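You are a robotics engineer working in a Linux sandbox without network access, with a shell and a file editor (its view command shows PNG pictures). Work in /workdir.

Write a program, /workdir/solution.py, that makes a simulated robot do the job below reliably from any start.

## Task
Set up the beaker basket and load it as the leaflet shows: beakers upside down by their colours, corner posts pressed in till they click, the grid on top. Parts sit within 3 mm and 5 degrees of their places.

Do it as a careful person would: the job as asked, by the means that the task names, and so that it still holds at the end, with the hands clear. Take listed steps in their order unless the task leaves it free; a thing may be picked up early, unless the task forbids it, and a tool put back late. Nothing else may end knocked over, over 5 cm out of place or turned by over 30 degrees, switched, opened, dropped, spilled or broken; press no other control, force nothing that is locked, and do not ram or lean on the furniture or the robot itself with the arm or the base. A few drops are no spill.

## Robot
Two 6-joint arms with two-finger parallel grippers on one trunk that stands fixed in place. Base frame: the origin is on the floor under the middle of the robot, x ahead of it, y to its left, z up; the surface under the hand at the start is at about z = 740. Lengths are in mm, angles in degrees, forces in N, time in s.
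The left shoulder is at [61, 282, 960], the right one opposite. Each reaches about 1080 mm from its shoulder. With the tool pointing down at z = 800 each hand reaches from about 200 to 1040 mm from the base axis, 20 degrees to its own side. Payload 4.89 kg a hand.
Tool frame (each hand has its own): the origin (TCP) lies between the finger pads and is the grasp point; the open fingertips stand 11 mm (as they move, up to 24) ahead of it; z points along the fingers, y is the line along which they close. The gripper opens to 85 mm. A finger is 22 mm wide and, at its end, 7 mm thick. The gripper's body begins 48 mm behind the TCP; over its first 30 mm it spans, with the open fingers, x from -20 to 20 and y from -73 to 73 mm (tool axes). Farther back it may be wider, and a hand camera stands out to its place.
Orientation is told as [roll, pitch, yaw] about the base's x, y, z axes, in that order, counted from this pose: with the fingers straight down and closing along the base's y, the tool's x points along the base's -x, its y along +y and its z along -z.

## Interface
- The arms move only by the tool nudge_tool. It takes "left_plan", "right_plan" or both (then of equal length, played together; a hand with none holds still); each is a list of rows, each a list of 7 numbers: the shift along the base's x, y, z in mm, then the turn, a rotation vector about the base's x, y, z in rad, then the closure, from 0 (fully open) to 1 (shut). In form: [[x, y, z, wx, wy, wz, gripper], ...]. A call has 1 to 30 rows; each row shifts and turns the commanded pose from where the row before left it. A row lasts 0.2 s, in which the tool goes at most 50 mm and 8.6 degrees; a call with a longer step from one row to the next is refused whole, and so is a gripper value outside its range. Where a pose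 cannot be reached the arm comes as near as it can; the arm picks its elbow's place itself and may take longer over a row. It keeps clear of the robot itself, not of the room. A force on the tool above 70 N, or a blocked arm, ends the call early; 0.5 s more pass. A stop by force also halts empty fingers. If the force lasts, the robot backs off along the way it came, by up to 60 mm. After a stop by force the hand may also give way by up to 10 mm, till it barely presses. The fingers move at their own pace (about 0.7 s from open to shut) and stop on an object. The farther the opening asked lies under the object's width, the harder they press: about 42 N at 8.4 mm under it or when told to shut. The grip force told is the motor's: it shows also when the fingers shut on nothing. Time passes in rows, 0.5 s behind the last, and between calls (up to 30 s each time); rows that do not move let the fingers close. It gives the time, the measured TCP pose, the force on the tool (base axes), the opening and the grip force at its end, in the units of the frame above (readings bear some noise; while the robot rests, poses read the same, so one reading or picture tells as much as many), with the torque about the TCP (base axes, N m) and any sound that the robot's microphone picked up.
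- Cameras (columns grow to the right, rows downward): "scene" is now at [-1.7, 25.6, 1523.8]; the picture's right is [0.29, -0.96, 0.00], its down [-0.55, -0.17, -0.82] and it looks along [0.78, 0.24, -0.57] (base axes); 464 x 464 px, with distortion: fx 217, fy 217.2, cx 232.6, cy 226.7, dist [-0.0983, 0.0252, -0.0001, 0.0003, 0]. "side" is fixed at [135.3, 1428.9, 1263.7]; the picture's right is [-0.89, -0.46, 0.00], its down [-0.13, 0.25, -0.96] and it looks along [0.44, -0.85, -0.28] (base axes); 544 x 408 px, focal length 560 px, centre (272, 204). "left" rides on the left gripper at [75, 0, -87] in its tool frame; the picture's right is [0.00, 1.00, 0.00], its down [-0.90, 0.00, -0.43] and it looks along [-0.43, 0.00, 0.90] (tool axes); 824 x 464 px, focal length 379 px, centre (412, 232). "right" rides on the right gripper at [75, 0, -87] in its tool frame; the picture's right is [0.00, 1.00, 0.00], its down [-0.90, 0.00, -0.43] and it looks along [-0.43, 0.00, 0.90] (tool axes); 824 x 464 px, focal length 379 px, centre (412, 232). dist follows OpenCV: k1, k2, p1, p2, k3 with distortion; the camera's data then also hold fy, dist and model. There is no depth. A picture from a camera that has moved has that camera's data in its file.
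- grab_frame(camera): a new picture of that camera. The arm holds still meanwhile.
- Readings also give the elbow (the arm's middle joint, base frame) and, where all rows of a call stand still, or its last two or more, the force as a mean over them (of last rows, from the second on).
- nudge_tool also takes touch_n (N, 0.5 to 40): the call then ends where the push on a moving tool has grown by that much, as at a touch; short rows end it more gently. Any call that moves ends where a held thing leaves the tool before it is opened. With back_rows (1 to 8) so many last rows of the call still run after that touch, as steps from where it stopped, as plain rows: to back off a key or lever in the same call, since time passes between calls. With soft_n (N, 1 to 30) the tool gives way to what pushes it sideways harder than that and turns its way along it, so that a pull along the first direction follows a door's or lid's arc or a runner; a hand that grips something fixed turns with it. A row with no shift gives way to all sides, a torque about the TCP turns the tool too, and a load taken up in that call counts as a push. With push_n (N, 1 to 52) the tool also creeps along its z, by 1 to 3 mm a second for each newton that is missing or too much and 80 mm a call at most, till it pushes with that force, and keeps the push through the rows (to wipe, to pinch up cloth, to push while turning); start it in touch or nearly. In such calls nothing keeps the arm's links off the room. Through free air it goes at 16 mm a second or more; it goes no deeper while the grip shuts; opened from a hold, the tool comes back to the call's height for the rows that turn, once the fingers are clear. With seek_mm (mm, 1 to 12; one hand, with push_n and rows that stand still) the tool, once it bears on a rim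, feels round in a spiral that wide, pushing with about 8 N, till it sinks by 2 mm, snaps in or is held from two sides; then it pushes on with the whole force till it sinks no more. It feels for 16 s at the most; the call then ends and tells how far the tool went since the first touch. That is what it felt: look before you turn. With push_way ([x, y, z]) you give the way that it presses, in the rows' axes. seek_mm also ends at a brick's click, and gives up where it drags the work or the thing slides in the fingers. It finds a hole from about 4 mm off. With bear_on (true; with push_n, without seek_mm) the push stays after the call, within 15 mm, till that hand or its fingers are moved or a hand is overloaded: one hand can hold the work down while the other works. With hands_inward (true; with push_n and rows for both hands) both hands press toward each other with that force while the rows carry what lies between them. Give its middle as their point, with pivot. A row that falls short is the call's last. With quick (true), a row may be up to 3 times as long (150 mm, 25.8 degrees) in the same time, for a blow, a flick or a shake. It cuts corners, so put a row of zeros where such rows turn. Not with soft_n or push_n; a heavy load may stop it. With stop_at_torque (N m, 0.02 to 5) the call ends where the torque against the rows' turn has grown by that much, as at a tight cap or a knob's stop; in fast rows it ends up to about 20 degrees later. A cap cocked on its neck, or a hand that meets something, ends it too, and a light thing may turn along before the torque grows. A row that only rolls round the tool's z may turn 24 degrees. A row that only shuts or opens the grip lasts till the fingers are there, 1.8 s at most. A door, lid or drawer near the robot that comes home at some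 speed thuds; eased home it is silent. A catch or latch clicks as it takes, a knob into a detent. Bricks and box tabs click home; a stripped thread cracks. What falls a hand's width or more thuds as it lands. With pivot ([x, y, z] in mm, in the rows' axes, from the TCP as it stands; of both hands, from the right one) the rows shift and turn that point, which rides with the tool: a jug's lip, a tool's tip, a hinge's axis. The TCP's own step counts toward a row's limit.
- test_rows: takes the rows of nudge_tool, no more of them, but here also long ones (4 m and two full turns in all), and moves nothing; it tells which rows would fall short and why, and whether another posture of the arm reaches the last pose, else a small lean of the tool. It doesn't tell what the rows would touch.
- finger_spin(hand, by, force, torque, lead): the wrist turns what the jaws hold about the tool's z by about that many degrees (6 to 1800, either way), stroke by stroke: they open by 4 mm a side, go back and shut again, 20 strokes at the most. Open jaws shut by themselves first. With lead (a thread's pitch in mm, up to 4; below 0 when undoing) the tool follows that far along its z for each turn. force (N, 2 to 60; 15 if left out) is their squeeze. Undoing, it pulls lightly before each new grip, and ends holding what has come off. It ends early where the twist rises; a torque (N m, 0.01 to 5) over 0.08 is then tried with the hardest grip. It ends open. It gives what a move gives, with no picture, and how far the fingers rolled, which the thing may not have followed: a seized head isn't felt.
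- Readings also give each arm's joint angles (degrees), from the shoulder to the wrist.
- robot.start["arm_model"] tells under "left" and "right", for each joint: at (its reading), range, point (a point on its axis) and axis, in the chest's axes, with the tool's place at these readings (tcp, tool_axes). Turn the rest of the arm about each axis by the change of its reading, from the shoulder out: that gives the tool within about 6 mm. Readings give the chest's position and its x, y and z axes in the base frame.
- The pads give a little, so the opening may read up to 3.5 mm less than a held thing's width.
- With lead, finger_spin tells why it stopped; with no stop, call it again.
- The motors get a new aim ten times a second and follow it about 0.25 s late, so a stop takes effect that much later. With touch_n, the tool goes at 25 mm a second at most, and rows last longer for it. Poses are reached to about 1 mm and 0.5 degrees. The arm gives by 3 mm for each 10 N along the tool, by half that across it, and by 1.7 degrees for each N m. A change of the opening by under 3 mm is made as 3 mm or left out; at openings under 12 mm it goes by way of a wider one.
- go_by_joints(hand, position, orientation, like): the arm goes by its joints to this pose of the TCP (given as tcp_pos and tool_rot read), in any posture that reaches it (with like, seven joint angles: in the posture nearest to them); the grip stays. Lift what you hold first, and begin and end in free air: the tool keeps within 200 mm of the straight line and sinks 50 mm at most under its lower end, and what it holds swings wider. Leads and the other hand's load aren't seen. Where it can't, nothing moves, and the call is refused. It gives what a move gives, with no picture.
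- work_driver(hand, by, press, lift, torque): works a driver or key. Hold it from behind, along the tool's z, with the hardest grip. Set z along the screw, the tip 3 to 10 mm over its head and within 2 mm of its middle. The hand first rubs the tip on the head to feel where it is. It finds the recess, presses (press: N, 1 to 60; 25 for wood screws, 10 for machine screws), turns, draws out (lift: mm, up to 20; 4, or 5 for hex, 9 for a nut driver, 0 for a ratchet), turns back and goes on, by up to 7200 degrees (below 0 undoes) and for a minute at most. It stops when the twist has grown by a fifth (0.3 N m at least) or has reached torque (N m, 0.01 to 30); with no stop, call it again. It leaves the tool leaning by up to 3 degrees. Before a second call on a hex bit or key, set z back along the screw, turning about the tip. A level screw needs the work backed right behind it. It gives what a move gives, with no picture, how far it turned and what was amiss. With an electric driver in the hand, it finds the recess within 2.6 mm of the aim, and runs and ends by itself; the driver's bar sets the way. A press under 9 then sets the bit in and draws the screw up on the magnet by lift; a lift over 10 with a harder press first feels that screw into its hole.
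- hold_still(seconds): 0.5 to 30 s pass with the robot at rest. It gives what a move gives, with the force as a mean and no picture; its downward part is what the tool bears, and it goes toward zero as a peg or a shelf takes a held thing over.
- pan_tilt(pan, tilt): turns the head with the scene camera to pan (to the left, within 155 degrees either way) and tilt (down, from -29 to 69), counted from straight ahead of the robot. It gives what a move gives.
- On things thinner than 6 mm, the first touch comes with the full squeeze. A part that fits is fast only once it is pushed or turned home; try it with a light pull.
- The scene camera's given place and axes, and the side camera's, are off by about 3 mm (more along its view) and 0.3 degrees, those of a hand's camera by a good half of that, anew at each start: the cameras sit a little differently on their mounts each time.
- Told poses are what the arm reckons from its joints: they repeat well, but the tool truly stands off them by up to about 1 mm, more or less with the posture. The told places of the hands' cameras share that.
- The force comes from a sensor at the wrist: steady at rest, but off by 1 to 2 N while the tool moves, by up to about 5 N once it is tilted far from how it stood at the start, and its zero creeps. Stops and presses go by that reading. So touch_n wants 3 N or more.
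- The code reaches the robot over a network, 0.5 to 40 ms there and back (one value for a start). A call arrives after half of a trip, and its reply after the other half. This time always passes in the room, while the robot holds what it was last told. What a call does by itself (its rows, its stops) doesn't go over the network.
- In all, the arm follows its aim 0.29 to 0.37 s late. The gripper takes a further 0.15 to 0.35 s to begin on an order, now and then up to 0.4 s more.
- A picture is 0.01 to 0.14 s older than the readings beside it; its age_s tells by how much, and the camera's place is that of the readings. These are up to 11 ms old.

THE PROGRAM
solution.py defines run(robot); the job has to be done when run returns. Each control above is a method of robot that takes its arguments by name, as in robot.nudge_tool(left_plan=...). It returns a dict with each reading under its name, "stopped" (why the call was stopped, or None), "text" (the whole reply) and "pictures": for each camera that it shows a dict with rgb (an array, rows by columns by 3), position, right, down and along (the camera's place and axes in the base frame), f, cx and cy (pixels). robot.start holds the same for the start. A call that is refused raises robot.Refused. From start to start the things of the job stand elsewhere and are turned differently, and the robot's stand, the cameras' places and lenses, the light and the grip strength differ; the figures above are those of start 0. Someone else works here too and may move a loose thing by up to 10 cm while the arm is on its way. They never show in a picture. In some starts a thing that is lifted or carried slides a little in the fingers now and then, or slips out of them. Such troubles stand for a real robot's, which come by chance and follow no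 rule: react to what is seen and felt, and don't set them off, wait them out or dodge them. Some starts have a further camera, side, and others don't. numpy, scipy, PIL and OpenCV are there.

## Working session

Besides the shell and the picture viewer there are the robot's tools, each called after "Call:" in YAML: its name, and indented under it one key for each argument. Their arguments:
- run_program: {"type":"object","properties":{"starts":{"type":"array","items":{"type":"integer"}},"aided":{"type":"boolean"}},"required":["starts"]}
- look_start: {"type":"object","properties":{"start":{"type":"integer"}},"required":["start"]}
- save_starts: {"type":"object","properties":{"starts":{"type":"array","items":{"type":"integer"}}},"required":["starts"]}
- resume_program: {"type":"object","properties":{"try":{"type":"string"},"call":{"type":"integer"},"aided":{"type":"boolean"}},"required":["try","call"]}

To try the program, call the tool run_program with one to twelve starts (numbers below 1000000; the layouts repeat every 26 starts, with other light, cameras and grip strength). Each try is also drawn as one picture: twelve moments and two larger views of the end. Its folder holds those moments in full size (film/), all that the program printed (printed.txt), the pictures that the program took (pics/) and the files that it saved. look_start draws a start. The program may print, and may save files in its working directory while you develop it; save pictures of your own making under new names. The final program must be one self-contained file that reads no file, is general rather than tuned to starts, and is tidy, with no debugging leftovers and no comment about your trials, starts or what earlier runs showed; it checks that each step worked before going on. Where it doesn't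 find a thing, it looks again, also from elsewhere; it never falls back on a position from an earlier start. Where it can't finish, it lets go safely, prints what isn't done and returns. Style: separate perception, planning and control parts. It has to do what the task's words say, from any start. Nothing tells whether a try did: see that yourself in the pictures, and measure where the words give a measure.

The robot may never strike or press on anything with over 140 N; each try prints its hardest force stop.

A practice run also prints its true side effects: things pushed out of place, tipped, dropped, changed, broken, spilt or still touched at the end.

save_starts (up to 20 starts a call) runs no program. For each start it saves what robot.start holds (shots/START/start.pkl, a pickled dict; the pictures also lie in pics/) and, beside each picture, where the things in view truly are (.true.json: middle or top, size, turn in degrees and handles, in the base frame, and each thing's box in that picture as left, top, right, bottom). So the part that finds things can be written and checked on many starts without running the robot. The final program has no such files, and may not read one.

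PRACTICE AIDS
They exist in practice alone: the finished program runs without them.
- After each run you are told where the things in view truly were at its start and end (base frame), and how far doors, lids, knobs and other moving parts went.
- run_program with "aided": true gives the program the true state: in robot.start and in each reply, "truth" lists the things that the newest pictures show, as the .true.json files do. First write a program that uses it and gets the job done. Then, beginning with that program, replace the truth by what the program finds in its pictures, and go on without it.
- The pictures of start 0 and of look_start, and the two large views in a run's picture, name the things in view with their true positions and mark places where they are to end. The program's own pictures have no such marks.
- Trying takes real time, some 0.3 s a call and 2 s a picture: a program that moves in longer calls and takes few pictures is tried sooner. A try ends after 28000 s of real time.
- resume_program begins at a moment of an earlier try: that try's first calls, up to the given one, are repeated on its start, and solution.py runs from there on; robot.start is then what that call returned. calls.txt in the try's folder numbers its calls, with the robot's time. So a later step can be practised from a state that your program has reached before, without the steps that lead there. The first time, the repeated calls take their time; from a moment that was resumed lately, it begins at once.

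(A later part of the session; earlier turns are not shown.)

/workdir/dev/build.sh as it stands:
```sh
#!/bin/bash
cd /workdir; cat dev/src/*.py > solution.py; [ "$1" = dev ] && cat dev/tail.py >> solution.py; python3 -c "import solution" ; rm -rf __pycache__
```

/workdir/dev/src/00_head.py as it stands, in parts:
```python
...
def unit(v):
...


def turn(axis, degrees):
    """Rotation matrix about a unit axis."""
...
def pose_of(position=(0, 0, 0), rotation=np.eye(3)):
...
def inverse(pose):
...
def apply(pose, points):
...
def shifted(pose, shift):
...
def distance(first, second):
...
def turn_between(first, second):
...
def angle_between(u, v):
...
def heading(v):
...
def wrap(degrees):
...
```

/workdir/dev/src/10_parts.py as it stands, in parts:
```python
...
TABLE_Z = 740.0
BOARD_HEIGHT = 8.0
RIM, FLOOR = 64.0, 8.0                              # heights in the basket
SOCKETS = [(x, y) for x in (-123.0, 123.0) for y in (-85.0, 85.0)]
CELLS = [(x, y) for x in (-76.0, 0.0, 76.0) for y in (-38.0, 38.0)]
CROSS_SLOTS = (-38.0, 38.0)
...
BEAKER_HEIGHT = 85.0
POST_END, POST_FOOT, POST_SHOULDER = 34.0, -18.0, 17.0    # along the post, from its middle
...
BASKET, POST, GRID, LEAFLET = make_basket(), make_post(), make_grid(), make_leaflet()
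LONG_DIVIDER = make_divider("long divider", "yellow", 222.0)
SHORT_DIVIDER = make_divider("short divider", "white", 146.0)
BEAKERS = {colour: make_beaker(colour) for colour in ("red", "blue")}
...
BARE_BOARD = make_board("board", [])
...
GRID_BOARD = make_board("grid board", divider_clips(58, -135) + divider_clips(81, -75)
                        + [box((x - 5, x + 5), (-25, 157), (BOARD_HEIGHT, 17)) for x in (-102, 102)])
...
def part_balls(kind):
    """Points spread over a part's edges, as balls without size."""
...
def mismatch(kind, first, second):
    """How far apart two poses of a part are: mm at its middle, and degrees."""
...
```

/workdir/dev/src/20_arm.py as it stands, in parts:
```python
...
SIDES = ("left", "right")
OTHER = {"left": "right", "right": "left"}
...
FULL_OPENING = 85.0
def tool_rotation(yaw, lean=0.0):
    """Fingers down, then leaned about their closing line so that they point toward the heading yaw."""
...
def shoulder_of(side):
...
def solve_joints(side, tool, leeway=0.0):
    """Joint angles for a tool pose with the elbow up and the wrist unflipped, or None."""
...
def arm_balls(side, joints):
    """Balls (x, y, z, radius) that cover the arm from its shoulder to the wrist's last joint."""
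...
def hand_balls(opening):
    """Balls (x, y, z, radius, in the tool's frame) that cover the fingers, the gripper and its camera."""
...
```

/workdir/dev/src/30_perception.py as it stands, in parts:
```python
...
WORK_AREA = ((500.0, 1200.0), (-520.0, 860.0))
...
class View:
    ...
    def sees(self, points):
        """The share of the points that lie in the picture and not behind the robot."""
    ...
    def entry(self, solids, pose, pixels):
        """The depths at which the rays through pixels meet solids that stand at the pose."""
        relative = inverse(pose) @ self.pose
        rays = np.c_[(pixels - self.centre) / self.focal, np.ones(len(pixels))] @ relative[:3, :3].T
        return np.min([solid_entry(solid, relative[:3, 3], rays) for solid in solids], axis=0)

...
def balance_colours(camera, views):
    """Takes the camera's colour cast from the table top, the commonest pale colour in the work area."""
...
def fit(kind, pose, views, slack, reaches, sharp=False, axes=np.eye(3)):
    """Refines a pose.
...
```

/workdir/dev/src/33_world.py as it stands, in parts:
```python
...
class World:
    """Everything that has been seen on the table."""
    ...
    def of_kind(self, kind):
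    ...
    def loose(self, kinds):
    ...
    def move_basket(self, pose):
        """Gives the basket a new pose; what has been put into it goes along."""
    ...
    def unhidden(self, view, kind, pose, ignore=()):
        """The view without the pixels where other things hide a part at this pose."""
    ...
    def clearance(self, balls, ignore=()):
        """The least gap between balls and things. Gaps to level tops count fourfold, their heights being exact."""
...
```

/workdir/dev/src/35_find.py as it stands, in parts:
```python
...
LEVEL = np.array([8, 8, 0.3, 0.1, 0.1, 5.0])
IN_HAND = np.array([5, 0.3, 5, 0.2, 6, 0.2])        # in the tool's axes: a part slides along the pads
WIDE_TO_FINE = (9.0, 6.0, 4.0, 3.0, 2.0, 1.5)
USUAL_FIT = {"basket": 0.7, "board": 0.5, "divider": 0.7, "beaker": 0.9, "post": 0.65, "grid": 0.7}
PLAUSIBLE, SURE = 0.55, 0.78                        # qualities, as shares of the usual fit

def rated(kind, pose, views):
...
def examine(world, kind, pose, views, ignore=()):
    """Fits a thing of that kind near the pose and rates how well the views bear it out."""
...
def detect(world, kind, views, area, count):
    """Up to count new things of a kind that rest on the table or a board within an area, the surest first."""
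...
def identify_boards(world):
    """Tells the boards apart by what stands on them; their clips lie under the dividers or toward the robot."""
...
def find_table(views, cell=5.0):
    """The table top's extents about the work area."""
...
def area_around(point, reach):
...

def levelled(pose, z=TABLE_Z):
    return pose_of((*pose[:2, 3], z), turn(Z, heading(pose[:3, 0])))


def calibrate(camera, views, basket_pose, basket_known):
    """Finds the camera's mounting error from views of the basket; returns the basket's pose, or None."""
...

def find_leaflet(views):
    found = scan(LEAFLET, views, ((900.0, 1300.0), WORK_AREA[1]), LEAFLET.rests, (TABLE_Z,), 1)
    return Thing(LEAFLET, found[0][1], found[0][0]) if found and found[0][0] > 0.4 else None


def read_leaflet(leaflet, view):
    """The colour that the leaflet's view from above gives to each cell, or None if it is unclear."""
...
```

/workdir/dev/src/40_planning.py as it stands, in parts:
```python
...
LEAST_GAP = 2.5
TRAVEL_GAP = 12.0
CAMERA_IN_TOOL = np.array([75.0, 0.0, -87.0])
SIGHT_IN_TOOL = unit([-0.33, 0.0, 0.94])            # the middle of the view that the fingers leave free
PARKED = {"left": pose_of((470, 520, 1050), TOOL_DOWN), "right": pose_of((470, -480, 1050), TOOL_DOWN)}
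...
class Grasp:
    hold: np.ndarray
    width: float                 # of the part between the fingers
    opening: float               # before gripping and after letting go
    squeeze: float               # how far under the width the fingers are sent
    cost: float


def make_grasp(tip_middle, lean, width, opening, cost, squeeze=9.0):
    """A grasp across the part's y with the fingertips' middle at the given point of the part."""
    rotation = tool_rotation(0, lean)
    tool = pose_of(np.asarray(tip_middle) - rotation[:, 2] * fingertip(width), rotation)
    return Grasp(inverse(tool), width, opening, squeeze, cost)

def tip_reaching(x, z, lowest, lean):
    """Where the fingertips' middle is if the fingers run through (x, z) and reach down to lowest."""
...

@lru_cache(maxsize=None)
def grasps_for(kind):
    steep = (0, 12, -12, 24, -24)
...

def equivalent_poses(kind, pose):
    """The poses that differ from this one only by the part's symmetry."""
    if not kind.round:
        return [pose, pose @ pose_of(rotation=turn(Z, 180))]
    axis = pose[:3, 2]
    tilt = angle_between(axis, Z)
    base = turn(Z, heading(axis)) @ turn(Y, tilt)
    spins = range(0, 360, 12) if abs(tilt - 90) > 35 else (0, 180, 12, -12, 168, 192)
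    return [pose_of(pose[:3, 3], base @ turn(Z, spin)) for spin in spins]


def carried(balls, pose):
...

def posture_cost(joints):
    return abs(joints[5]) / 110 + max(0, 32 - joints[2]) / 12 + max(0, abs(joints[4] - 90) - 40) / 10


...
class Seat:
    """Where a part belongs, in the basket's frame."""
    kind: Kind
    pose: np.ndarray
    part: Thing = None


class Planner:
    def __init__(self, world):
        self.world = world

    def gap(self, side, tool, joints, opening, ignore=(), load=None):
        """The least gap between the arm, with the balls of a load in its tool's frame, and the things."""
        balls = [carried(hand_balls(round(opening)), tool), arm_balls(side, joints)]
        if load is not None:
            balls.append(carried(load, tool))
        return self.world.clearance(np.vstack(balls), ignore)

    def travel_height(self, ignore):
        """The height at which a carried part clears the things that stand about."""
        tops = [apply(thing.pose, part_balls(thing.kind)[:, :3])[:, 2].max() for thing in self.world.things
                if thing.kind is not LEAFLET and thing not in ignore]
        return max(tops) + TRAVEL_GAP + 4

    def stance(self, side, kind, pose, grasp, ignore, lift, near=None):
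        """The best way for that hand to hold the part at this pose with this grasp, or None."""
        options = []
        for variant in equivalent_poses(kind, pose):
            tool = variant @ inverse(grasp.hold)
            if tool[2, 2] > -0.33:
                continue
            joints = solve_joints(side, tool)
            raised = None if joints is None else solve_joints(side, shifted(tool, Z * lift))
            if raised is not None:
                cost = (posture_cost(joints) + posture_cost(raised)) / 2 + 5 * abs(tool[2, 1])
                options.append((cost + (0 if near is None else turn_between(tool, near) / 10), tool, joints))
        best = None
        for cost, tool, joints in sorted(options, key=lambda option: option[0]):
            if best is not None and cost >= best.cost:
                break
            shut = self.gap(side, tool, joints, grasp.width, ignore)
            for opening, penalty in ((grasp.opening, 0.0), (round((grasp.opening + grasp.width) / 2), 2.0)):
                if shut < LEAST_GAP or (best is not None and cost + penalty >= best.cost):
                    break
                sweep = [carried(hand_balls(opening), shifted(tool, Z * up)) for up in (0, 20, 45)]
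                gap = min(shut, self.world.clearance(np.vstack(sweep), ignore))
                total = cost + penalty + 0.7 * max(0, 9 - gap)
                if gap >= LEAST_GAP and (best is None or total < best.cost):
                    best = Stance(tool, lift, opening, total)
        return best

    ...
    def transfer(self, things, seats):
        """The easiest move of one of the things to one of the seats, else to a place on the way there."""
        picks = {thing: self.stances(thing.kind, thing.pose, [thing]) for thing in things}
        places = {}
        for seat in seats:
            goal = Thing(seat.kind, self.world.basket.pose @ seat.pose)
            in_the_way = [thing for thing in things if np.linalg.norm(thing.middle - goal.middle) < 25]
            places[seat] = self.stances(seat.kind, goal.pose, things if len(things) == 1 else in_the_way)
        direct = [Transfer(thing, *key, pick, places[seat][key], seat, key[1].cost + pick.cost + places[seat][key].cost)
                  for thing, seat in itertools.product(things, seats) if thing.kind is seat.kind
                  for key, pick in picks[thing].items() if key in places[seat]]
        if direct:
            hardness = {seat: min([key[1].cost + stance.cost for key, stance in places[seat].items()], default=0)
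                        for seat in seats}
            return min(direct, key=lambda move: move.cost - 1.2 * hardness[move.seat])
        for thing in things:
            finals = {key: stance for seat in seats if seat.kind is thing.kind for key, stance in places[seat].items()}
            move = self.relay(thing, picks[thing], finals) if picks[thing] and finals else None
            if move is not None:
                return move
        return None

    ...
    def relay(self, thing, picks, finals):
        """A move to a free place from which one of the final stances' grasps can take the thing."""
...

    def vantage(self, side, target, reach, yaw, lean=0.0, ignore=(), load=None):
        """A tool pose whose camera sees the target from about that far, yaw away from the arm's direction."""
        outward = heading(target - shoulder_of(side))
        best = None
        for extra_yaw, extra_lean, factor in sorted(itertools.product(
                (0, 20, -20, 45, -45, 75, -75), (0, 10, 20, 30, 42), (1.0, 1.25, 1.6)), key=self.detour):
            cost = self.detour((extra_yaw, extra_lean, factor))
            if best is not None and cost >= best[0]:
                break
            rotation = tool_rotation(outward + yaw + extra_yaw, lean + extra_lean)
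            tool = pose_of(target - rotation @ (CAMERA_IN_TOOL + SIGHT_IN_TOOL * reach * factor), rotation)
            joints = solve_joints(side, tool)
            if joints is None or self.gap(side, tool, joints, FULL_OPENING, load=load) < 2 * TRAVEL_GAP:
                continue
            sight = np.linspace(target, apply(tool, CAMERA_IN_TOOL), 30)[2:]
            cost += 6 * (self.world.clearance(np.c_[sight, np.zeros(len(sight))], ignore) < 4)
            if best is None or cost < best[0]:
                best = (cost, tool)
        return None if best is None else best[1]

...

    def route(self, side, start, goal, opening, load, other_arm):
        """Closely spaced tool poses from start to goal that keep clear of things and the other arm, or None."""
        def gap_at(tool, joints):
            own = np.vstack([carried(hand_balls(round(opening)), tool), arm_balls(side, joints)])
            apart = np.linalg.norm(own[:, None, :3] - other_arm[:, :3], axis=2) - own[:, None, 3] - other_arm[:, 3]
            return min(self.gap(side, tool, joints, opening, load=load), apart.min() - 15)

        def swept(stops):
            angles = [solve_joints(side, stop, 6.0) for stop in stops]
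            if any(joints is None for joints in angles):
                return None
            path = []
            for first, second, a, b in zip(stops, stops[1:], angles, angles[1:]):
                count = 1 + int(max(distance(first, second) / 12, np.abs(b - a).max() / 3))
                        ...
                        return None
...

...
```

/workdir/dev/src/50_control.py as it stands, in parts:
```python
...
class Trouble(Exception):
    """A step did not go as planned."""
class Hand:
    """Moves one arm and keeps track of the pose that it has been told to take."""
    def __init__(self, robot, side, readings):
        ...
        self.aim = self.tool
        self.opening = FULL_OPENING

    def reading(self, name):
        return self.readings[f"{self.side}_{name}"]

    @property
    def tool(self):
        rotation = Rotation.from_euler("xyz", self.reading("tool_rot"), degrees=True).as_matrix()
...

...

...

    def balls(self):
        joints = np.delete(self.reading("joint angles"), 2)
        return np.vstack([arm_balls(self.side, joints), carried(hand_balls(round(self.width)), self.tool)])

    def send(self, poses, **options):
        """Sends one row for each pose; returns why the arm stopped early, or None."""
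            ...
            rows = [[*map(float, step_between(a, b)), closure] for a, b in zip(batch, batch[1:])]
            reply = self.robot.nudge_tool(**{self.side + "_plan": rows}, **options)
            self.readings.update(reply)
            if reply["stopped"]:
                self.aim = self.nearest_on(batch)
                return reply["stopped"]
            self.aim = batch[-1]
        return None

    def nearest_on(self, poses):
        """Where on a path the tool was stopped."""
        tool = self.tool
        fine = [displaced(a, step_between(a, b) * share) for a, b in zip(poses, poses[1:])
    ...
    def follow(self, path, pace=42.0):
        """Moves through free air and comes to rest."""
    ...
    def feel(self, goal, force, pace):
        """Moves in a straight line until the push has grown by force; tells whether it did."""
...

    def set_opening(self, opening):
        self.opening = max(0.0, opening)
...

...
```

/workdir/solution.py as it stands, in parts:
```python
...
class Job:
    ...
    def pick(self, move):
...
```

```bash
cd /workdir && sed -i 's/rays) for solid in solids\], axis=0)/rays) for solid in solids], axis=0, initial=np.inf)/' dev/src/30_perception.py && export OMP_NUM_THREADS=1 OPENBLAS_NUM_THREADS=1; ls -d /workdir/runs/010_* | xargs -P2 -n5 python3 dev/t_stock.py 2>&1 | tail -20
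```

```text
start52 | long 1.12/2 | hold 0.93/1 | red  0.89/1 0.81/1 0.76/1 0.67/1 | blue 0.84/1 0.72/2 | shor 0.87/1 0.64/3 [('b', 1.3, 6), ('g', 0.9, -2)] | corn 0.87/1 0.84/1 0.77/2 0.70/1 34s
start57 | long 1.13/1 | hold 1.12/1 | red  1.06/1 1.05/1 1.01/1 0.88/1 | blue 1.02/1 1.01/1 | shor 1.09/1 1.07/0 [('b', 1.6, -5), ('g', 1.1, 5)] | corn 1.04/1 0.96/1 0.95/0 0.84/1 34s
start58 | long 1.15/1 | hold 1.13/1 | red  1.04/1 1.02/1 1.02/1 0.89/1 | blue 0.94/1 0.89/1 | shor 1.06/1 0.86/1 [('b', 1.5, 0), ('g', 1.0, -1)] | corn 1.03/2 1.00/1 0.96/1 0.85/1 34s
start53 | long 1.16/1 | hold 1.12/1 | red  1.01/1 0.97/1 0.91/1 0.89/1 | blue 1.01/1 0.98/1 | shor 1.11/1 1.07/1 [('b', 1.5, 0), ('g', 1.0, 0)] | corn 1.07/1 0.95/0 0.90/0 0.85/0 35s
start54 | long 1.12/1 | hold 1.20/1 | red  1.02/1 0.95/1 0.88/1 0.84/1 (0.21) | blue 0.97/1 0.95/1 | shor 1.11/0 1.09/0 [('b', 1.5, -2), ('g', 1.5, -3)] | corn 1.16/0 0.97/1 0.83/0 0.81/1 35s
start59 | long 1.17/0 | hold 1.19/1 | red  1.07/1 1.02/1 0.94/1 0.88/1 | blue 0.96/1 0.87/1 | shor 0.98/0 0.81/0 [('b', 1.5, 0), ('g', 1.0, -1)] | corn 1.20/1 1.06/1 0.96/1 0.80/0 36s
start55 | long 1.13/2 | hold 1.08/1 | red  1.02/1 0.93/2 0.92/1 0.91/1 | blue 0.93/1 0.89/1 | shor 1.00/2 0.96/2 [('b', 1.6, -3), ('g', 1.0, 0)] | corn 1.21/1 0.89/2 0.82/2 0.62/2 35s
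start60 | long 1.13/0 | hold 1.17/1 | red  1.05/1 1.03/1 1.03/1 1.01/1 | blue 1.04/1 1.04/1 | shor 1.05/0 0.97/0 [('b', 1.6, 0), ('g', 1.0, -5)] | corn 1.21/0 1.00/1 0.94/1 0.87/0 (0.33) 37s
start61 | long 1.15/1 | hold 1.14/1 | red  1.06/1 1.01/1 0.98/1 0.90/1 | blue 1.03/1 0.93/1 | shor 1.10/1 0.78/1 [('b', 1.6, 5), ('g', 1.1, 5)] | corn 1.33/1 1.18/1 0.93/1 0.85/1 33s
start56 | long 1.16/1 | hold 1.13/1 | red  1.05/1 0.99/1 0.93/1 0.85/1 | blue 0.99/1 0.95/1 | shor 0.79/0 0.57/1 [('b', 1.5, 4), ('g', 0.9, -1)] | corn 0.92/1 0.91/0 0.90/0 0.88/1 (0.79) 36s
```

```bash
cd /workdir && python3 - <<'EOF'
def sub(s,a,b):
    assert s.count(a)>=1,a
    return s.replace(a,b)
def between(s,a,b,new):
    i=s.index(a); j=s.index(b,i); return s[:i]+new+s[j:]
p='/workdir/dev/src/40_planning.py'; s=open(p).read()
s=between(s,"@lru_cache(maxsize=None)\ndef grasps_for","def equivalent_poses",'''def side_grasp(lean, along, depth, width, cost):
    """A grasp on a lying post: the fingertips' lowest corner passes its axis by depth, at that place along it."""
    sign, across = np.sign(lean), turn(Y, -lean) @ X
    corner = np.array([sign * depth, 0, along])
    return make_grasp(corner - 11 * sign * across * (1 if abs(lean) <= 90 else -1), lean, width, round(width + 12), cost)


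@lru_cache(maxsize=None)
def grasps_for(kind):
    """The grasps with which a part can be put into the basket."""
    steep = (0, 12, -12, 24, -24)
    if kind.form == "divider":
        places = (0,) if kind is LONG_DIVIDER else (-22, 22)
        return [make_grasp(tip_reaching(x, 48, 37, lean), lean, 4, 24, abs(lean) / 6) for x in places for lean in steep]
    if kind.form == "grid":
        return [make_grasp(tip_reaching(0, 19, 9, lean), lean, 12, 34, abs(lean) / 6) for lean in steep + (36, -36)]
    if kind.form == "beaker":
        return [make_grasp(tip_reaching(0, 72, 60, lean), lean, 46, 64, (lean / 22) ** 2, squeeze=7.0)
                for lean in steep + (34, -34, 45, -45, 56, -56, 68, -68)]
    return ([make_grasp(tip_reaching(0, 7, -8, lean), lean, 18, 34, abs(lean) / 12) for lean in steep]
            + [side_grasp(sign * lean, lean / 8, 7.4, 18, 1 + abs(lean - 45) / 30)
               for lean, sign in itertools.product((36, 45, 54, 63), (1, -1))])


@lru_cache(maxsize=None)
def spare_grasps(kind):
    """Further grasps, only good for moving a part that lies awkwardly to a better place."""
    if kind.form == "beaker":
        by_mouth = [make_grasp((4 * np.sign(lean), 0, 24), lean, 56, 76, 6, squeeze=6.0) for lean in (130, -130)]
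        return by_mouth + [make_grasp((12 * sign, 0, 45), 90 * sign, 52, 72, 3, squeeze=6.0) for sign in (1, -1)]
    if kind.form != "post":
        return []
    ways = [(lean, along, depth, 18, 2 + abs(along - lean / 8) / 8 + (7.4 - depth) / 2) for depth in (7.4, 3.5)
            for lean, along in ((45, 13), (63, 17), (90, -9), (90, 1), (90, 11), (90, 21), (90, 30), (130, -13))]
    ways += [(90, -20, 6, 9.5, 5), (90, 41, 6, 7.5, 5), (130, -24, 6, 9.5, 5), (50, 22, 6, 7.5, 5)]
    return [side_grasp(sign * lean, *rest) for lean, *rest in ways for sign in (1, -1)]


PRESS_GRASPS = [make_grasp(tip_reaching(0, POST_SHOULDER + 4, POST_SHOULDER + 3.5, lean), lean, 7.5, 24, abs(lean))
                for lean in (0, 8, -8, 16, -16)]


''')
s=sub(s,"""(0, 180, 12, -12, 168, 192)""","""(0, 180, 12, -12, 168, 192, 25, -25, 155, 205)""")
s=sub(s,'''def posture_cost''','''def ball_gap(first, second):
    return float(np.min(np.linalg.norm(first[:, None, :3] - second[:, :3], axis=2) - first[:, None, 3] - second[:, 3]))


def robot_balls(side, tool, joints, opening):
    return np.vstack([carried(hand_balls(round(opening)), tool), arm_balls(side, joints)])


def backed_off(tool, length):
    """The tool moved as steeply upward as it can without the pads leaving their planes."""
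    return shifted(tool, unit(Z - tool[:3, 1] * tool[2, 1]) * length)


def sightings(yaw, lean, reach):
    """Viewing options for Planner.vantage near a wished one."""
    return [(abs(more_yaw) / 20 + more_lean / 11 + (factor - 1) * 9, yaw + more_yaw, lean + more_lean, reach * factor)
            for more_yaw, more_lean, factor in itertools.product(
                (0, 20, -20, 45, -45, 75, -75), (0, 10, 20, 30, 42), (1.0, 1.25, 1.6))]


def sightings_along(side, target, direction):
    """Viewing options for Planner.vantage that look from the side, best along a level direction."""
    offset = heading(target - shoulder_of(side)) - heading(direction)
    return [(7 * (1 - abs(np.cos(np.radians(offset + yaw)))) + abs(yaw) / 100 + abs(lean - 32) / 15 + reach / 70,
             yaw, lean, reach)
            for yaw, lean, reach in itertools.product(range(-90, 91, 15), (15, 32, 45), (250, 320, 400, 500))]


def posture_cost''')
s=sub(s,'''    part: Thing = None
''','''    part: Thing = None
    clicked: bool = False

    @property
    def done(self):
        return self.part is not None and (self.clicked or self.kind is not POST)
''')
s=sub(s,"balls = [carried(hand_balls(round(opening)), tool), arm_balls(side, joints)]","balls = [robot_balls(side, tool, joints, opening)]")
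s=sub(s,"shifted(tool, Z * up)) for up in (0, 20, 45)]","backed_off(tool, up)) for up in (0, 20, 45)]")
s=sub(s,"""            move = self.relay(thing, picks[thing], finals) if picks[thing] and finals else None
""","""            spare = self.stances(thing.kind, thing.pose, [thing], itertools.product(SIDES, spare_grasps(thing.kind)))
            move = self.relay(thing, picks[thing] | spare, finals) if (picks[thing] or spare) and finals else None
""")
s=between(s,"    def vantage(","    def route(",'''    def vantage(self, side, target, options, ignore=(), other_arm=None):
        """The best tool pose from which the camera sees the target, or None.

        Each option is (cost, yaw away from the arm's own direction, lean, distance).
        """
        outward = heading(target - shoulder_of(side))
        best = None
        for cost, yaw, lean, reach in sorted(options):
            if best is not None and cost >= best[0]:
                break
            rotation = tool_rotation(outward + yaw, lean)
            tool = pose_of(target - rotation @ (CAMERA_IN_TOOL + SIGHT_IN_TOOL * reach), rotation)
            joints = solve_joints(side, tool)
            if joints is None or self.gap(side, tool, joints, FULL_OPENING) < 2 * TRAVEL_GAP:
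                continue
            sight = np.c_[np.linspace(target, apply(tool, CAMERA_IN_TOOL), 30), np.zeros(30)]
            cost += 6 * (self.world.clearance(sight[2:], ignore) < 4)
            if other_arm is not None:
                if ball_gap(robot_balls(side, tool, joints, FULL_OPENING), other_arm) < ARM_GAP:
                    continue
                cost += 6 * (ball_gap(sight[5:], other_arm) < 10)
            if best is None or cost < best[0]:
                best = (cost, tool)
        return None if best is None else best[1]

''')
s=between(s,"            own = np.vstack([carried(hand_balls(round(opening))","        def swept(",'''            apart = ball_gap(robot_balls(side, tool, joints, opening), other_arm)
            return min(self.gap(side, tool, joints, opening, load=load), apart - 15)

''')
s=sub(s,"TRAVEL_GAP = 12.0\n","TRAVEL_GAP = 12.0\nARM_GAP = 55.0\n")
open(p,'w').write(s)

p='/workdir/dev/src/50_control.py'; s=open(p).read()
s=sub(s,"""        self.opening = FULL_OPENING

""","""        self.opening = FULL_OPENING
        self.sounds = []

""")
s=between(s,"    @property\n    def force","    def send(",'''    def balls(self):
        return robot_balls(self.side, self.tool, np.delete(self.reading("joint angles"), 2), self.width)

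''')
s=sub(s,'''            reply = self.robot.nudge_tool(**{self.side + "_plan": rows}, **options)
            self.readings.update(reply)
            if reply["stopped"]:
                self.aim = self.nearest_on(batch)
''','''            try:
                reply = self.robot.nudge_tool(**{self.side + "_plan": rows}, **options)
            except self.robot.Refused as refusal:
                raise Trouble(f"a move was refused: {refusal}") from refusal
            self.readings.update(reply)
            self.sounds.append(str(reply.get("heard")))
            if reply["stopped"]:
                self.aim = self.tool if "measured" in reply["text"] else self.nearest_on(batch)
                if "left the tool" in reply["text"]:
                    raise Trouble("the part slipped out of the fingers")
''')
s=sub(s,'''    def set_opening''','''    def press(self, force):
        """Bears straight down with that force."""
        self.send([self.aim] * 4, push_n=force, push_way=[0, 0, -1])
        self.aim = self.tool

    def heard_click(self):
        return any(word in sound for sound in self.sounds for word in ("snap", "click"))

    def set_opening''')
open(p,'w').write(s)
p='/workdir/dev/src/35_find.py'; s=open(p).read()
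s=sub(s,"PLAUSIBLE, SURE = 0.55, 0.78 ","PLAUSIBLE, SURE = 0.5, 0.72  ")
open(p,'w').write(s)
EOF
grep -h "changed by as much" runs/00[45]*/printed.txt | head -2 | cut -c1-400
cat > dev/src/60_job.py <<'EOF'
# ======================================================================================
# The job
# ======================================================================================

PART_COUNTS = {LONG_DIVIDER: 1, GRID: 1, BEAKERS["red"]: 4, BEAKERS["blue"]: 2, SHORT_DIVIDER: 2, POST: 4}
SURVEYS = {"right": [(620, -380, 0), (620, -120, 0), (800, -50, 18), (800, -300, 18)],
           "left": [(620, 560, 0), (620, 290, 0), (620, 20, 0), (790, 130, 22), (790, 480, 22)]}
CALIBRATION_VIEWS = {"left": [(-105, 10, 260), (-50, 0, 280), (0, 25, 300), (0, 0, 230), (50, 0, 280), (105, 10, 260)],
                     "right": [(-40, 10, 300), (0, 25, 420), (40, 10, 300)]}
SEARCH_YAWS = (0, 35, -35)
PRE_GRASP = 42.0
ENGAGED = {"divider": RIM - FLOOR, "beaker": RIM - FLOOR, "post": 16.0, "grid": 17.0}    # how deep parts go in
PRESS_FORCES = (20, 35, 50, 52)
MAX_TROUBLES, MAX_MOVES = 16, 70


@dataclass(eq=False)
class Load:
    """A part in a hand; the thing's pose still tells where it was taken from."""
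    side: str
    thing: Thing
    grasp: Grasp


class Job:
    def __init__(self, robot):
        readings = dict(robot.start)
        self.hands = {side: Hand(robot, side, readings) for side in SIDES}
        self.world = World()
        self.planner = Planner(self.world)
        self.steps = []              # the leaflet's steps, each a list of seats
        self.load = None
        self.busy_at = None          # where a part was last handled
        self.moves = 0

    # ---- Getting about and looking ----

    def load_balls(self, side):
        if self.load is None or self.load.side != side:
            return None
        return carried(part_balls(self.load.thing.kind), self.load.grasp.hold)

    def occupied_by(self, side):
        """Balls that cover an arm and what it carries."""
        hand, load = self.hands[side], self.load_balls(side)
        return hand.balls() if load is None else np.vstack([hand.balls(), carried(load, hand.tool)])

    def travel(self, side, goal, opening=None):
        hand, load = self.hands[side], self.load_balls(side)
        widest = max(hand.width, opening or 0)
        path = self.planner.route(side, hand.aim, goal, widest, load, self.occupied_by(OTHER[side]))
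        if path is None:
            raise Trouble(f"no clear way for the {side} hand")
        if opening is not None:
            hand.opening = opening
        hand.follow(path, 42.0 if load is None else 30.0)

    def park(self, side):
        if distance(self.hands[side].aim, PARKED[side]) > 10:
            self.travel(side, PARKED[side])

    def go(self, side, goal, opening=None):
        self.park(OTHER[side])
        self.travel(side, goal, opening)

    def look(self, side):
        return self.hands[side].look(self.hands[OTHER[side]])

    def look_at(self, side, target, angles, ignore=()):
        """Views of a point, one for each (yaw, lean, distance) from which it can be seen."""
        views = []
        for angle in angles:
            tool = self.planner.vantage(side, target, sightings(*angle), ignore)
            if tool is not None:
                self.go(side, tool, FULL_OPENING)
                views.append(self.look(side))
        return views

    def overview(self, yaw):
        views = {side: [] for side in SURVEYS}
        for side, stations in SURVEYS.items():
            for x, y, lean in stations:
                tool = pose_of((x, y, 1040 - lean), tool_rotation(yaw, lean))
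                if solve_joints(side, tool) is not None:
                    self.go(side, tool, FULL_OPENING)
                    views[side].append(self.look(side))
        return views

    # ---- Keeping track of things ----

    def take_stock(self, attempt):
        """Finds the basket, reads the leaflet, calibrates the cameras and finds the parts."""
        world = self.world
        world.things = []
        views = self.overview(SEARCH_YAWS[attempt % 3])
        for side in SIDES:
            balance_colours(self.hands[side].camera, views[side])
        everything = views["left"] + views["right"]
        world.table = find_table(everything)
        world.things = detect(world, BASKET, everything if attempt else views["left"], WORK_AREA, 1)
        if not world.things:
            raise Trouble("the basket was not found")
        colours = self.study_leaflet()
        self.calibrate_cameras()
        world.things += detect(world, BARE_BOARD, everything, WORK_AREA, 2)
        self.refresh(everything, WORK_AREA)
        identify_boards(world)
        self.steps = [[Seat(LONG_DIVIDER, pose_of((0, 0, FLOOR)))],
                      [Seat(SHORT_DIVIDER, pose_of((x, 0, FLOOR), turn(Z, 90))) for x in CROSS_SLOTS],
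                      [Seat(BEAKERS[colour], pose_of((*cell, FLOOR))) for cell, colour in zip(CELLS, colours)],
                      [Seat(POST, pose_of((*socket, RIM - POST_FOOT))) for socket in SOCKETS],
                      [Seat(GRID, pose_of((0, 0, RIM - POST_FOOT + POST_SHOULDER)))]]

    def study_leaflet(self):
        """Finds the leaflet and returns the colour that it gives to each cell."""
        for aside, angle in ((0, (0, 35, 420)), (150, (20, 35, 460)), (-150, (-10, 35, 460))):
            views = self.look_at("left", self.world.basket.middle + (230, aside, 70), [angle])
            leaflet = find_leaflet(views) if views else None
            colours = leaflet and read_leaflet(leaflet, views[0])
            if colours:
                self.world.things.append(leaflet)
                return colours
        raise Trouble("the leaflet could not be read")

    def calibrate_cameras(self):
        basket = self.world.basket
        for side in SIDES:
            views = self.look_at(side, apply(basket.pose, (0, 0, RIM)), CALIBRATION_VIEWS[side], [basket])
            pose = calibrate(self.hands[side].camera, views, basket.pose, basket_known=side != SIDES[0])
            if pose is None:
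                raise Trouble("the views of the basket do not agree")
            basket.pose = levelled(pose)

    def refresh(self, views, area):
        """Brings the loose parts within an area up to date with new views."""
        world = self.world
        for thing in world.loose(PART_COUNTS):
            points = apply(thing.pose, thing.kind.filled)
            in_sight = [view for view in views if world.unhidden(view, thing.kind, thing.pose, [thing]).sees(points) > 0.6]
            if is_within(area, thing.middle) and len(in_sight) >= 2:
                seen = examine(world, thing.kind, thing.pose, views, [thing])
                thing.pose, thing.quality = seen.pose, seen.quality
                if seen.quality < SURE:
                    world.things.remove(thing)
                    anew = detect(world, thing.kind, views, area_around(thing.middle, 60), 1)
                    best = max([thing] + anew, key=quality_of)
                    thing.pose, thing.quality = best.pose, best.quality
                    (world.things if best.quality >= PLAUSIBLE else world.doubted).append(thing)
        for kind in PART_COUNTS:
            if self.lacking(kind):
                world.things += detect(world, kind, views, area, self.lacking(kind))

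    def lacking(self, kind):
        return PART_COUNTS[kind] - len(self.world.of_kind(kind))

    def look_around(self, point):
        side = "left" if point[1] > 30 else "right"
        point = np.array([*point[:2], TABLE_Z + 20])
        views = self.look_at(side, point, [(-70, 5, 320), (0, 20, 340), (0, -10, 340), (70, 5, 320)], self.world.things)
        self.refresh(views, area_around(point, 170))

    def search(self, kinds):
        """Looks about, from one place after another, until all parts of these kinds are accounted for."""
        def whole_table(yaw):
            self.refresh(sum(self.overview(yaw).values(), []), WORK_AREA)

        places = sorted(self.world.boards, key=lambda board: board.kind is GRID_BOARD) + [self.world.basket]
        looks = ([(whole_table, SEARCH_YAWS[0])] + [(self.look_around, place.middle) for place in places]
                 + [(whole_table, yaw) for yaw in SEARCH_YAWS[1:]])
        for look, where in looks:
            if any(self.lacking(kind) for kind in kinds):
                look(where)

    def locate(self, side, thing):
        """Looks closely at a thing and its neighbours; tells whether it is surely there."""
        reach = 190 + 0.7 * thing.kind.radius
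        for angles in ([(-50, 5, reach), (50, 5, reach)], [(75, 0, reach + 70), (0, 20, reach + 70), (-75, 0, reach + 70)]):
            middle, thing.quality = thing.middle, 0.0
            self.refresh(self.look_at(side, middle, angles, [thing]), area_around(middle, 130))
            if thing not in self.world.things:
                return False
            if thing.quality >= SURE:
                return True
        return thing.quality >= PLAUSIBLE

    def track_basket(self, views):
        """Updates the basket's pose; tells whether the views show it."""
        world, basket = self.world, self.world.basket
        seen = examine(world, BASKET, basket.pose, views, [basket])
        if seen.quality < SURE:
            seen = max([seen] + detect(World(), BASKET, views, area_around(basket.middle, 130), 1), key=quality_of)
        if seen.quality >= PLAUSIBLE:
            world.move_basket(seen.pose)
        basket.quality = seen.quality
        return seen.quality >= PLAUSIBLE

    def misplaced(self, seat, views):
        """The seat's part as it is seen, if it is missing or out of place; else None."""
        goal = self.world.basket.pose @ seat.pose
        seen = examine(self.world, seat.kind, goal, views, [seat.part])
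        apart, turned = mismatch(seat.kind, goal, seen.pose)
        return seen if apart > 2.3 or turned > 3.5 or seen.quality < PLAUSIBLE / 2 else None

    def inspect(self, seats):
        """Looks at the basket from several sides and reopens those of the seats whose parts do not sit right."""
        world = self.world
        views = self.look_at("left", world.basket.middle, [(-70, 0, 300), (0, 10, 300), (70, 0, 300)], world.things)
        if not self.track_basket(views):
            raise Trouble("the basket cannot be made out")
        for seat in seats:
            seen = seat.part and self.misplaced(seat, views)
            if seen:
                world.things.remove(seat.part)
                world.things += [seen] * (seen.quality >= PLAUSIBLE)
                seat.part, seat.clicked = None, False

    # ---- Moving parts ----

    def reach_for(self, side, thing, grasp, stance):
        """Grips a thing; tells whether it was still there when the hand arrived."""
        hand, above = self.hands[side], backed_off(stance.tool, PRE_GRASP)
        clear = shifted(above, Z * (stance.lift - PRE_GRASP))
        self.busy_at = thing.middle
        self.go(side, clear, stance.opening)
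        hand.follow([above])
        if not is_still_there(self.world, thing, self.look(side)):
            hand.follow([clear])
            return False
        if hand.feel(stance.tool, 6, 4) and distance(hand.tool, stance.tool) > 3:
            raise Trouble(f"the fingers met something on their way to the {thing.kind.name}")
        hand.set_opening(grasp.width - grasp.squeeze)
        if not grasp.fits(hand.width):
            hand.set_opening(stance.opening)
            raise Trouble(f"the {thing.kind.name} is not between the fingers")
        return True

    def lift(self, height):
        hand = self.hands[self.load.side]
        top = shifted(hand.aim, Z * height)
        hand.follow([shifted(hand.aim, Z * 20)], 10)
        hand.follow([top], 30)

    def watch(self):
        """Views of the carried part from its own hand and, from the side, from the other hand."""
        load = self.load
        hand, other = self.hands[load.side], OTHER[load.side]
        target = apply(hand.tool @ load.grasp.hold, load.thing.kind.middle) - Z * 25
        occupied = self.occupied_by(load.side)
        swept = np.vstack([occupied - (0, 0, drop, 0) for drop in (0, 50, 100)])
        tool = self.planner.vantage(other, target, sightings_along(other, target, hand.tool[:3, 1]), other_arm=swept)
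        views = []
        if tool is not None:
            self.travel(other, tool, FULL_OPENING)
            views.append(self.look(other))
        return [self.look(load.side)] + views

    def line_up(self, move):
        """Measures the basket and how the part sits in the fingers; returns the stance that puts it in its place."""
        hand, load = self.hands[move.side], self.load
        views = self.watch() if move.seat else [self.look(move.side)]
        if not load.grasp.fits(hand.width):
            raise Trouble(f"the {load.thing.kind.name} slipped out of the fingers")
        if move.seat:
            if not self.track_basket(views):
                raise Trouble("the basket is not where it was")
            views[1:] = [registered(view, self.world.basket.pose) for view in views[1:]]
        load.grasp = replace(load.grasp, hold=measure_hold(load.thing.kind, hand.tool, load.grasp.hold, views))
        goal = self.world.basket.pose @ move.seat.pose if move.seat else move.place.tool @ move.grasp.hold
        stance = self.planner.stance(move.side, load.thing.kind, goal, load.grasp, (), move.place.lift, hand.tool)
        if stance is None:
            raise Trouble(f"there is no room for the hand with the {load.thing.kind.name}")
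        return stance

    def lower(self, stance, engaged):
        """Brings the carried part down from above the stance; tells whether it went all the way."""
        hand, above = self.hands[self.load.side], shifted(stance.tool, Z * stance.lift)
        if distance(hand.aim, above) > 15 or turn_between(hand.aim, above) > 15:
            self.go(hand.side, above)
        hand.follow([above, shifted(stance.tool, Z * (engaged + 7))], 25)
        hand.feel(shifted(stance.tool, -Z * 2.5), 5, 2.4)
        return hand.tool[2, 3] - stance.tool[2, 3] < 4.5

    def release(self, stance):
        hand, load = self.hands[self.load.side], self.load
        load.thing.pose = stance.tool @ load.grasp.hold
        self.world.things.append(load.thing)
        self.load = None
        hand.set_opening(stance.opening)
        hand.follow([shifted(hand.aim, Z * stance.lift)], 25)

    def put(self, move):
        hand, thing = self.hands[move.side], move.thing
        self.go(move.side, shifted(move.place.tool, Z * move.place.lift))
        hand.sounds.clear()
        for aside in (0.0, 0.0, 1.3, -1.3):
            stance = self.line_up(move)
            if distance(hand.aim, shifted(stance.tool, Z * stance.lift)) > 15:
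                self.go(move.side, shifted(stance.tool, Z * stance.lift))
                stance = self.line_up(move)
            stance.tool = shifted(stance.tool, np.cross(stance.tool[:3, 1], Z) * aside)
            if self.lower(stance, ENGAGED[thing.kind.form] if move.seat else 0.0):
                self.release(stance)
                return
            hand.follow([shifted(stance.tool, Z * stance.lift)], 15)
        raise Trouble(f"the {thing.kind.name} does not go into its place")

    def press_home(self, seat):
        """Takes a post that stands in its socket by the tip and presses on its shoulder until it clicks."""
        post = seat.part
        stances = self.planner.stances(POST, post.pose, [post], itertools.product(SIDES, PRESS_GRASPS))
        if not stances:
            raise Trouble("a corner post cannot be reached from above")
        (side, grasp), stance = min(stances.items(), key=lambda item: item[0][1].cost + item[1].cost)
        hand = self.hands[side]
        hand.sounds.clear()
        if not self.reach_for(side, post, grasp, stance):
            raise Trouble("a corner post does not stand where its socket was")
        for force in PRESS_FORCES:
            if not hand.heard_click():
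                hand.press(force)
        seat.clicked = hand.heard_click()
        hand.set_opening(stance.opening)
        hand.follow([shifted(stance.tool, Z * stance.lift)], 25)
        if not seat.clicked:
            raise Trouble("a corner post did not click")

    def fill_one(self, seats):
        """Moves one part to one of the empty seats, or a stage nearer to it."""
        kinds = {seat.kind for seat in seats}
        self.search(kinds)
        move = self.planner.transfer(self.world.loose(kinds), seats)
        if move is None:
            raise Trouble(f"no {seats[0].kind.form} was found that can be taken")
        if not self.locate(move.side, move.thing):
            return
        move = self.planner.transfer([move.thing], [seat for seat in seats if seat.kind is move.thing.kind])
        if move is None or not self.reach_for(move.side, move.thing, move.grasp, move.pick):
            return
        self.world.things.remove(move.thing)
        self.load = Load(move.side, move.thing, move.grasp)
        self.lift(move.pick.lift)
        self.put(move)
        if move.seat:
            move.seat.part, move.thing.placed = move.thing, True
            views = [self.look(side) for side in SIDES]
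            if not self.track_basket(views) or self.misplaced(move.seat, views):
                self.inspect([move.seat])

    def free_hands(self):
        """Puts back what is still held and raises both hands clear of everything."""
        load = self.load
        if load is not None:
            hand = self.hands[load.side]
            self.busy_at = hand.tool[:3, 3]
            if load.grasp.fits(hand.width):
                self.put_back()
            else:
                self.load = None
                hand.set_opening(load.grasp.opening)
        for hand in self.hands.values():
            short = self.planner.travel_height(()) + 30 - hand.aim[2, 3]
            if short > 0:
                hand.follow([shifted(hand.aim, Z * short)], 15)

    def put_back(self):
        load = self.load
        stances = self.planner.stances(load.thing.kind, load.thing.pose, (), [(load.side, load.grasp)])
        hand = self.hands[load.side]
        try:
            for stance in stances.values():
                hand.follow([shifted(hand.aim, Z * max(1.0, stance.tool[2, 3] + stance.lift - hand.aim[2, 3]))], 15)
                self.lower(stance, 20.0)
                self.release(stance)
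        finally:
            if self.load is not None:
                self.load = None
                if load.grasp.fits(hand.width):
                    hand.feel(shifted(hand.aim, Z * (TABLE_Z + 25 - hand.aim[2, 3])), 5, 4)
                hand.set_opening(load.grasp.opening)

    # ---- The whole of it ----

    def open_step(self):
        return next((seats for seats in self.steps if not all(seat.done for seat in seats)), None)

    def seats_in_sight(self):
        """The seats that can be checked: the dividers' until beakers hide them, and all others."""
        seats = sum(self.steps, [])
        hidden = any(seat.part for seat in seats if seat.kind.form == "beaker")
        return [seat for seat in seats if not (hidden and seat.kind.form == "divider")]

    def work(self, attempt):
        self.free_hands()
        if self.steps:
            self.inspect(self.seats_in_sight())
            if self.busy_at is not None:
                self.look_around(self.busy_at)
        else:
            self.take_stock(attempt)
        while (seats := self.open_step()) and self.moves < MAX_MOVES:
            self.moves += 1
            unpressed = [seat for seat in seats if seat.part and not seat.done]
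            if unpressed:
                self.press_home(unpressed[0])
            else:
                self.fill_one([seat for seat in seats if seat.part is None])
            if all(seat.done for seat in seats):
                self.inspect(self.seats_in_sight())

    def carry_out(self):
        for attempt in range(MAX_TROUBLES):
            try:
                self.work(attempt)
                break
            except Trouble as trouble:
                print(f"Trouble: {trouble}.")
        try:
            self.free_hands()
            for side in sorted(SIDES, key=lambda side: -self.hands[side].aim[2, 3]):
                self.park(side)
        except Trouble as trouble:
            print(f"The hands could not be drawn back: {trouble}.")
        undone = [seat.kind.name for seats in self.steps for seat in seats if not seat.done]
        if undone or not self.steps:
            print("Not done: " + (", ".join(undone) or "no part is in the basket") + ".")
        else:
            print("The basket is set up and loaded.")


def run(robot):
    Job(robot).carry_out()
EOF
python3 - <<'EOF'
p='/workdir/dev/src/35_find.py'; s=open(p).read()
s=s.replace('''def levelled(''','''def is_within(area, point):
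    return all(low <= value <= high for (low, high), value in zip(area, point))


def levelled(''')
s=s.replace('''def find_leaflet(''','''def registered(view, basket_pose):
    """The view with its camera adjusted so that it shows the basket exactly at that pose."""
    view = copy.copy(view)
    view.camera = copy.copy(view.camera)
    calibrate(view.camera, [view], basket_pose, basket_known=True)
    return view


def is_still_there(world, thing, view):
    """Whether a view from just above a thing bears out its pose."""
    kind, view = thing.kind, world.unhidden(view, thing.kind, thing.pose, [thing])
    if view.sees(apply(thing.pose, kind.filled)) < 0.15:
        return True
    seen = rated(kind, fit(kind, thing.pose, [view], LEVEL / 3, WIDE_TO_FINE[1:]), [view])
    return seen.quality >= PLAUSIBLE and mismatch(kind, thing.pose, seen.pose)[0] < 3.5


def measure_hold(kind, tool, hold, views):
    """A carried part's pose in the tool's frame: as it was, unless the views show that it has slid."""
    before = tool @ hold
    after = fit(kind, before, views, IN_HAND, (12.0,) + WIDE_TO_FINE, axes=tool[:3, :3])
    slid = np.linalg.norm(apply(after, kind.filled) - apply(before, kind.filled), axis=1).max()
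    if slid < 1.2 or rated(kind, after, views).quality < max(PLAUSIBLE, rated(kind, before, views).quality - 0.03):
        return hold
    return inverse(tool) @ after


def find_leaflet(''')
open(p,'w').write(s)
p='/workdir/dev/src/40_planning.py'; s=open(p).read()
s=s.replace("return max(tops) + TRAVEL_GAP + 4","return max(tops + [TABLE_Z + BOARD_HEIGHT + BEAKER_HEIGHT]) + TRAVEL_GAP + 4")
s=s.replace('''    cost: float


def make_grasp''','''    cost: float

    def fits(self, opening):
        """Whether the shut fingers' opening tells of the part between them."""
        return max(self.width - 5, 1.5) < opening < self.width + min(4, 0.2 * self.width + 0.3)


def make_grasp''')
open(p,'w').write(s)
EOF
cat > dev/tail.py <<'EOF'


# ---------------- development only ----------------
import pickle, traceback, time
np.set_printoptions(precision=1,suppress=True,linewidth=200)
class Spy:
    def __init__(s,robot):
        s.r=robot; s.start=robot.start; s.Refused=robot.Refused; s.n=0; s.truth=robot.start.get('truth',[]); s.last=robot.start
    def __getattr__(s,name):
        f=getattr(s.r,name)
        def call(**kw):
            s.n+=1; r=f(**kw); s.truth=r.get('truth',s.truth)
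            if name!='grab_frame':
                s.last=r
                extra=[l for l in r['text'].split('\n') if not l.startswith(('left_','right_','time_s','chest','head','left joints','right joints')) and 'changed by as much' not in l]
                if extra: print('   #',s.n,extra)
            return r
        return call
def true_err(spy,kind,pose):
    name={'beaker':'juice beaker','basket':'beaker basket'}.get(kind.form,kind.name)
    c=apply(pose,{'basket':(0,0,32),'grid':(0,0,13.5)}.get(kind.form,kind.middle))
    ts=[t for t in spy.truth if t['name']==name]
    if not ts: return str(c)
    t=min(ts,key=lambda t:np.linalg.norm(t['centre']-c))
    a=0 if kind.round else wrap(2*(t['yaw']-heading(pose[:3,0])))/2
    return '(true-est %.1f %.1f %.1f y%.1f t%.1f)'%(*(t['centre']-c),a,t['tilt']-angle_between(pose[:3,2],Z))
def run(robot):
    spy=Spy(robot); job=Job(spy); notes=[]; G=globals()
    def after(owner,name,log):
        f=owner[name] if isinstance(owner,dict) else getattr(owner,name)
        def g(*a,**k):
            r=f(*a,**k); t=log(r,*a)
            if t: print(spy.n,name,t)
            return r
        owner.__setitem__(name,g) if isinstance(owner,dict) else setattr(owner,name,g)
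    E=lambda t:'%s q%.2f %s'%(t.kind.name,t.quality,true_err(spy,t.kind,t.pose))
    def state(h,other=None):
        return dict(n=spy.n,side=h.side,tool=h.tool,width=h.width,corr=h.camera.correction,cast=h.camera.cast,truth=spy.truth,table=job.world.table,balls=other and other.balls(),
            world=[(t.kind.name,t.pose,t.placed) for t in job.world.things],load=job.load and (job.load.side,job.load.thing.kind.name,job.load.grasp.hold,job.hands[job.load.side].tool))
    after(Hand,'look',lambda r,h,o:notes.append(state(h,o)))
    after(Job,'take_stock',lambda r,j,a:' '.join('%s%.2f'%(t.kind.name[:2],t.quality) for t in j.world.things))
    after(Job,'locate',lambda r,j,s,t:'%s %s %s'%(s,r,E(t)))
    after(Job,'track_basket',lambda r,j,v:'%d %s'%(len(v),E(j.world.basket)))
    after(Job,'look_around',lambda r,j,p:'%s lacking %s'%(p,[k.name for k in PART_COUNTS if j.lacking(k)]))
    last={}
    after(G,'rated',lambda r,*a:last.update(t=r))
    after(G,'examine',lambda r,*a:last.update(e=r))
    after(G,'is_still_there',lambda r,w,t,v:'%s d%.1f %s'%(r,mismatch(t.kind,t.pose,last['t'].pose)[0],E(last['t'])))
    after(G,'measure_hold',lambda r,k,tool,hold,v:'%d %s slid %.1f %.1f q%.2f %s'%(len(v),k.name,*mismatch(k,r,hold),last['t'].quality,true_err(spy,k,tool@r)))
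    after(Job,'misplaced',lambda r,j,s,v:'%s d%.1f a%.1f %s'%(bool(r),*mismatch(s.kind,j.world.basket.pose@s.pose,last['e'].pose),E(last['e'])))
    def low(r,j,st,e):
        h=j.hands[j.load.side]; return '%s %s %s lean %.0f %s'%(r,h.side,h.tool[:3,3]-st.tool[:3,3],angle_between(h.tool[:3,2],-Z),true_err(spy,j.load.thing.kind,h.tool@j.load.grasp.hold))
    after(Job,'lower',low)
    after(Hand,'press',lambda r,h,f:'%d %s F%s w%s'%(f,h.tool[:3,3],h.reading('ft_force'),h.width))
    after(Planner,'transfer',lambda r,p,th,se:'NONE' if r is None else 'RELAY %s to %s'%(r.thing.middle,r.place.tool[:3,3]) if r.seat is None else '')
    try: job.carry_out()
    except Exception: print(traceback.format_exc())
    pickle.dump(notes+[state(job.hands['left'])],open('notes.pkl','wb'))
    print(' '*3000+'cpu',round(time.process_time()))
EOF
dev/build.sh dev
```

```text
  touch 20.6 [610.3, 250.3, 751.0] [0.0, 0.0, 0.0] [-0.2, -0.5, 1.2] 85.3 0.4 stopped in row 27 (left hand): the force on the tool changed by as much as was asked; the commanded pose now lies on the row's line, as far along as the tool got
  touch 28.0 [609.7, 250.3, 759.0] [0.0, 0.0, 0.0] [-0.1, -0.3, 0.7] 60.5 0.5 stopped in row 20 (left hand): the force on the tool changed by as much as was asked; the commanded pose now lies on the row's line, as far along as the tool got
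```

```bash
cd /workdir && sed -i 's/in reply\["text"\]/in reply["stopped"]/' dev/src/50_control.py && dev/build.sh dev
```

```text
(no output)
```

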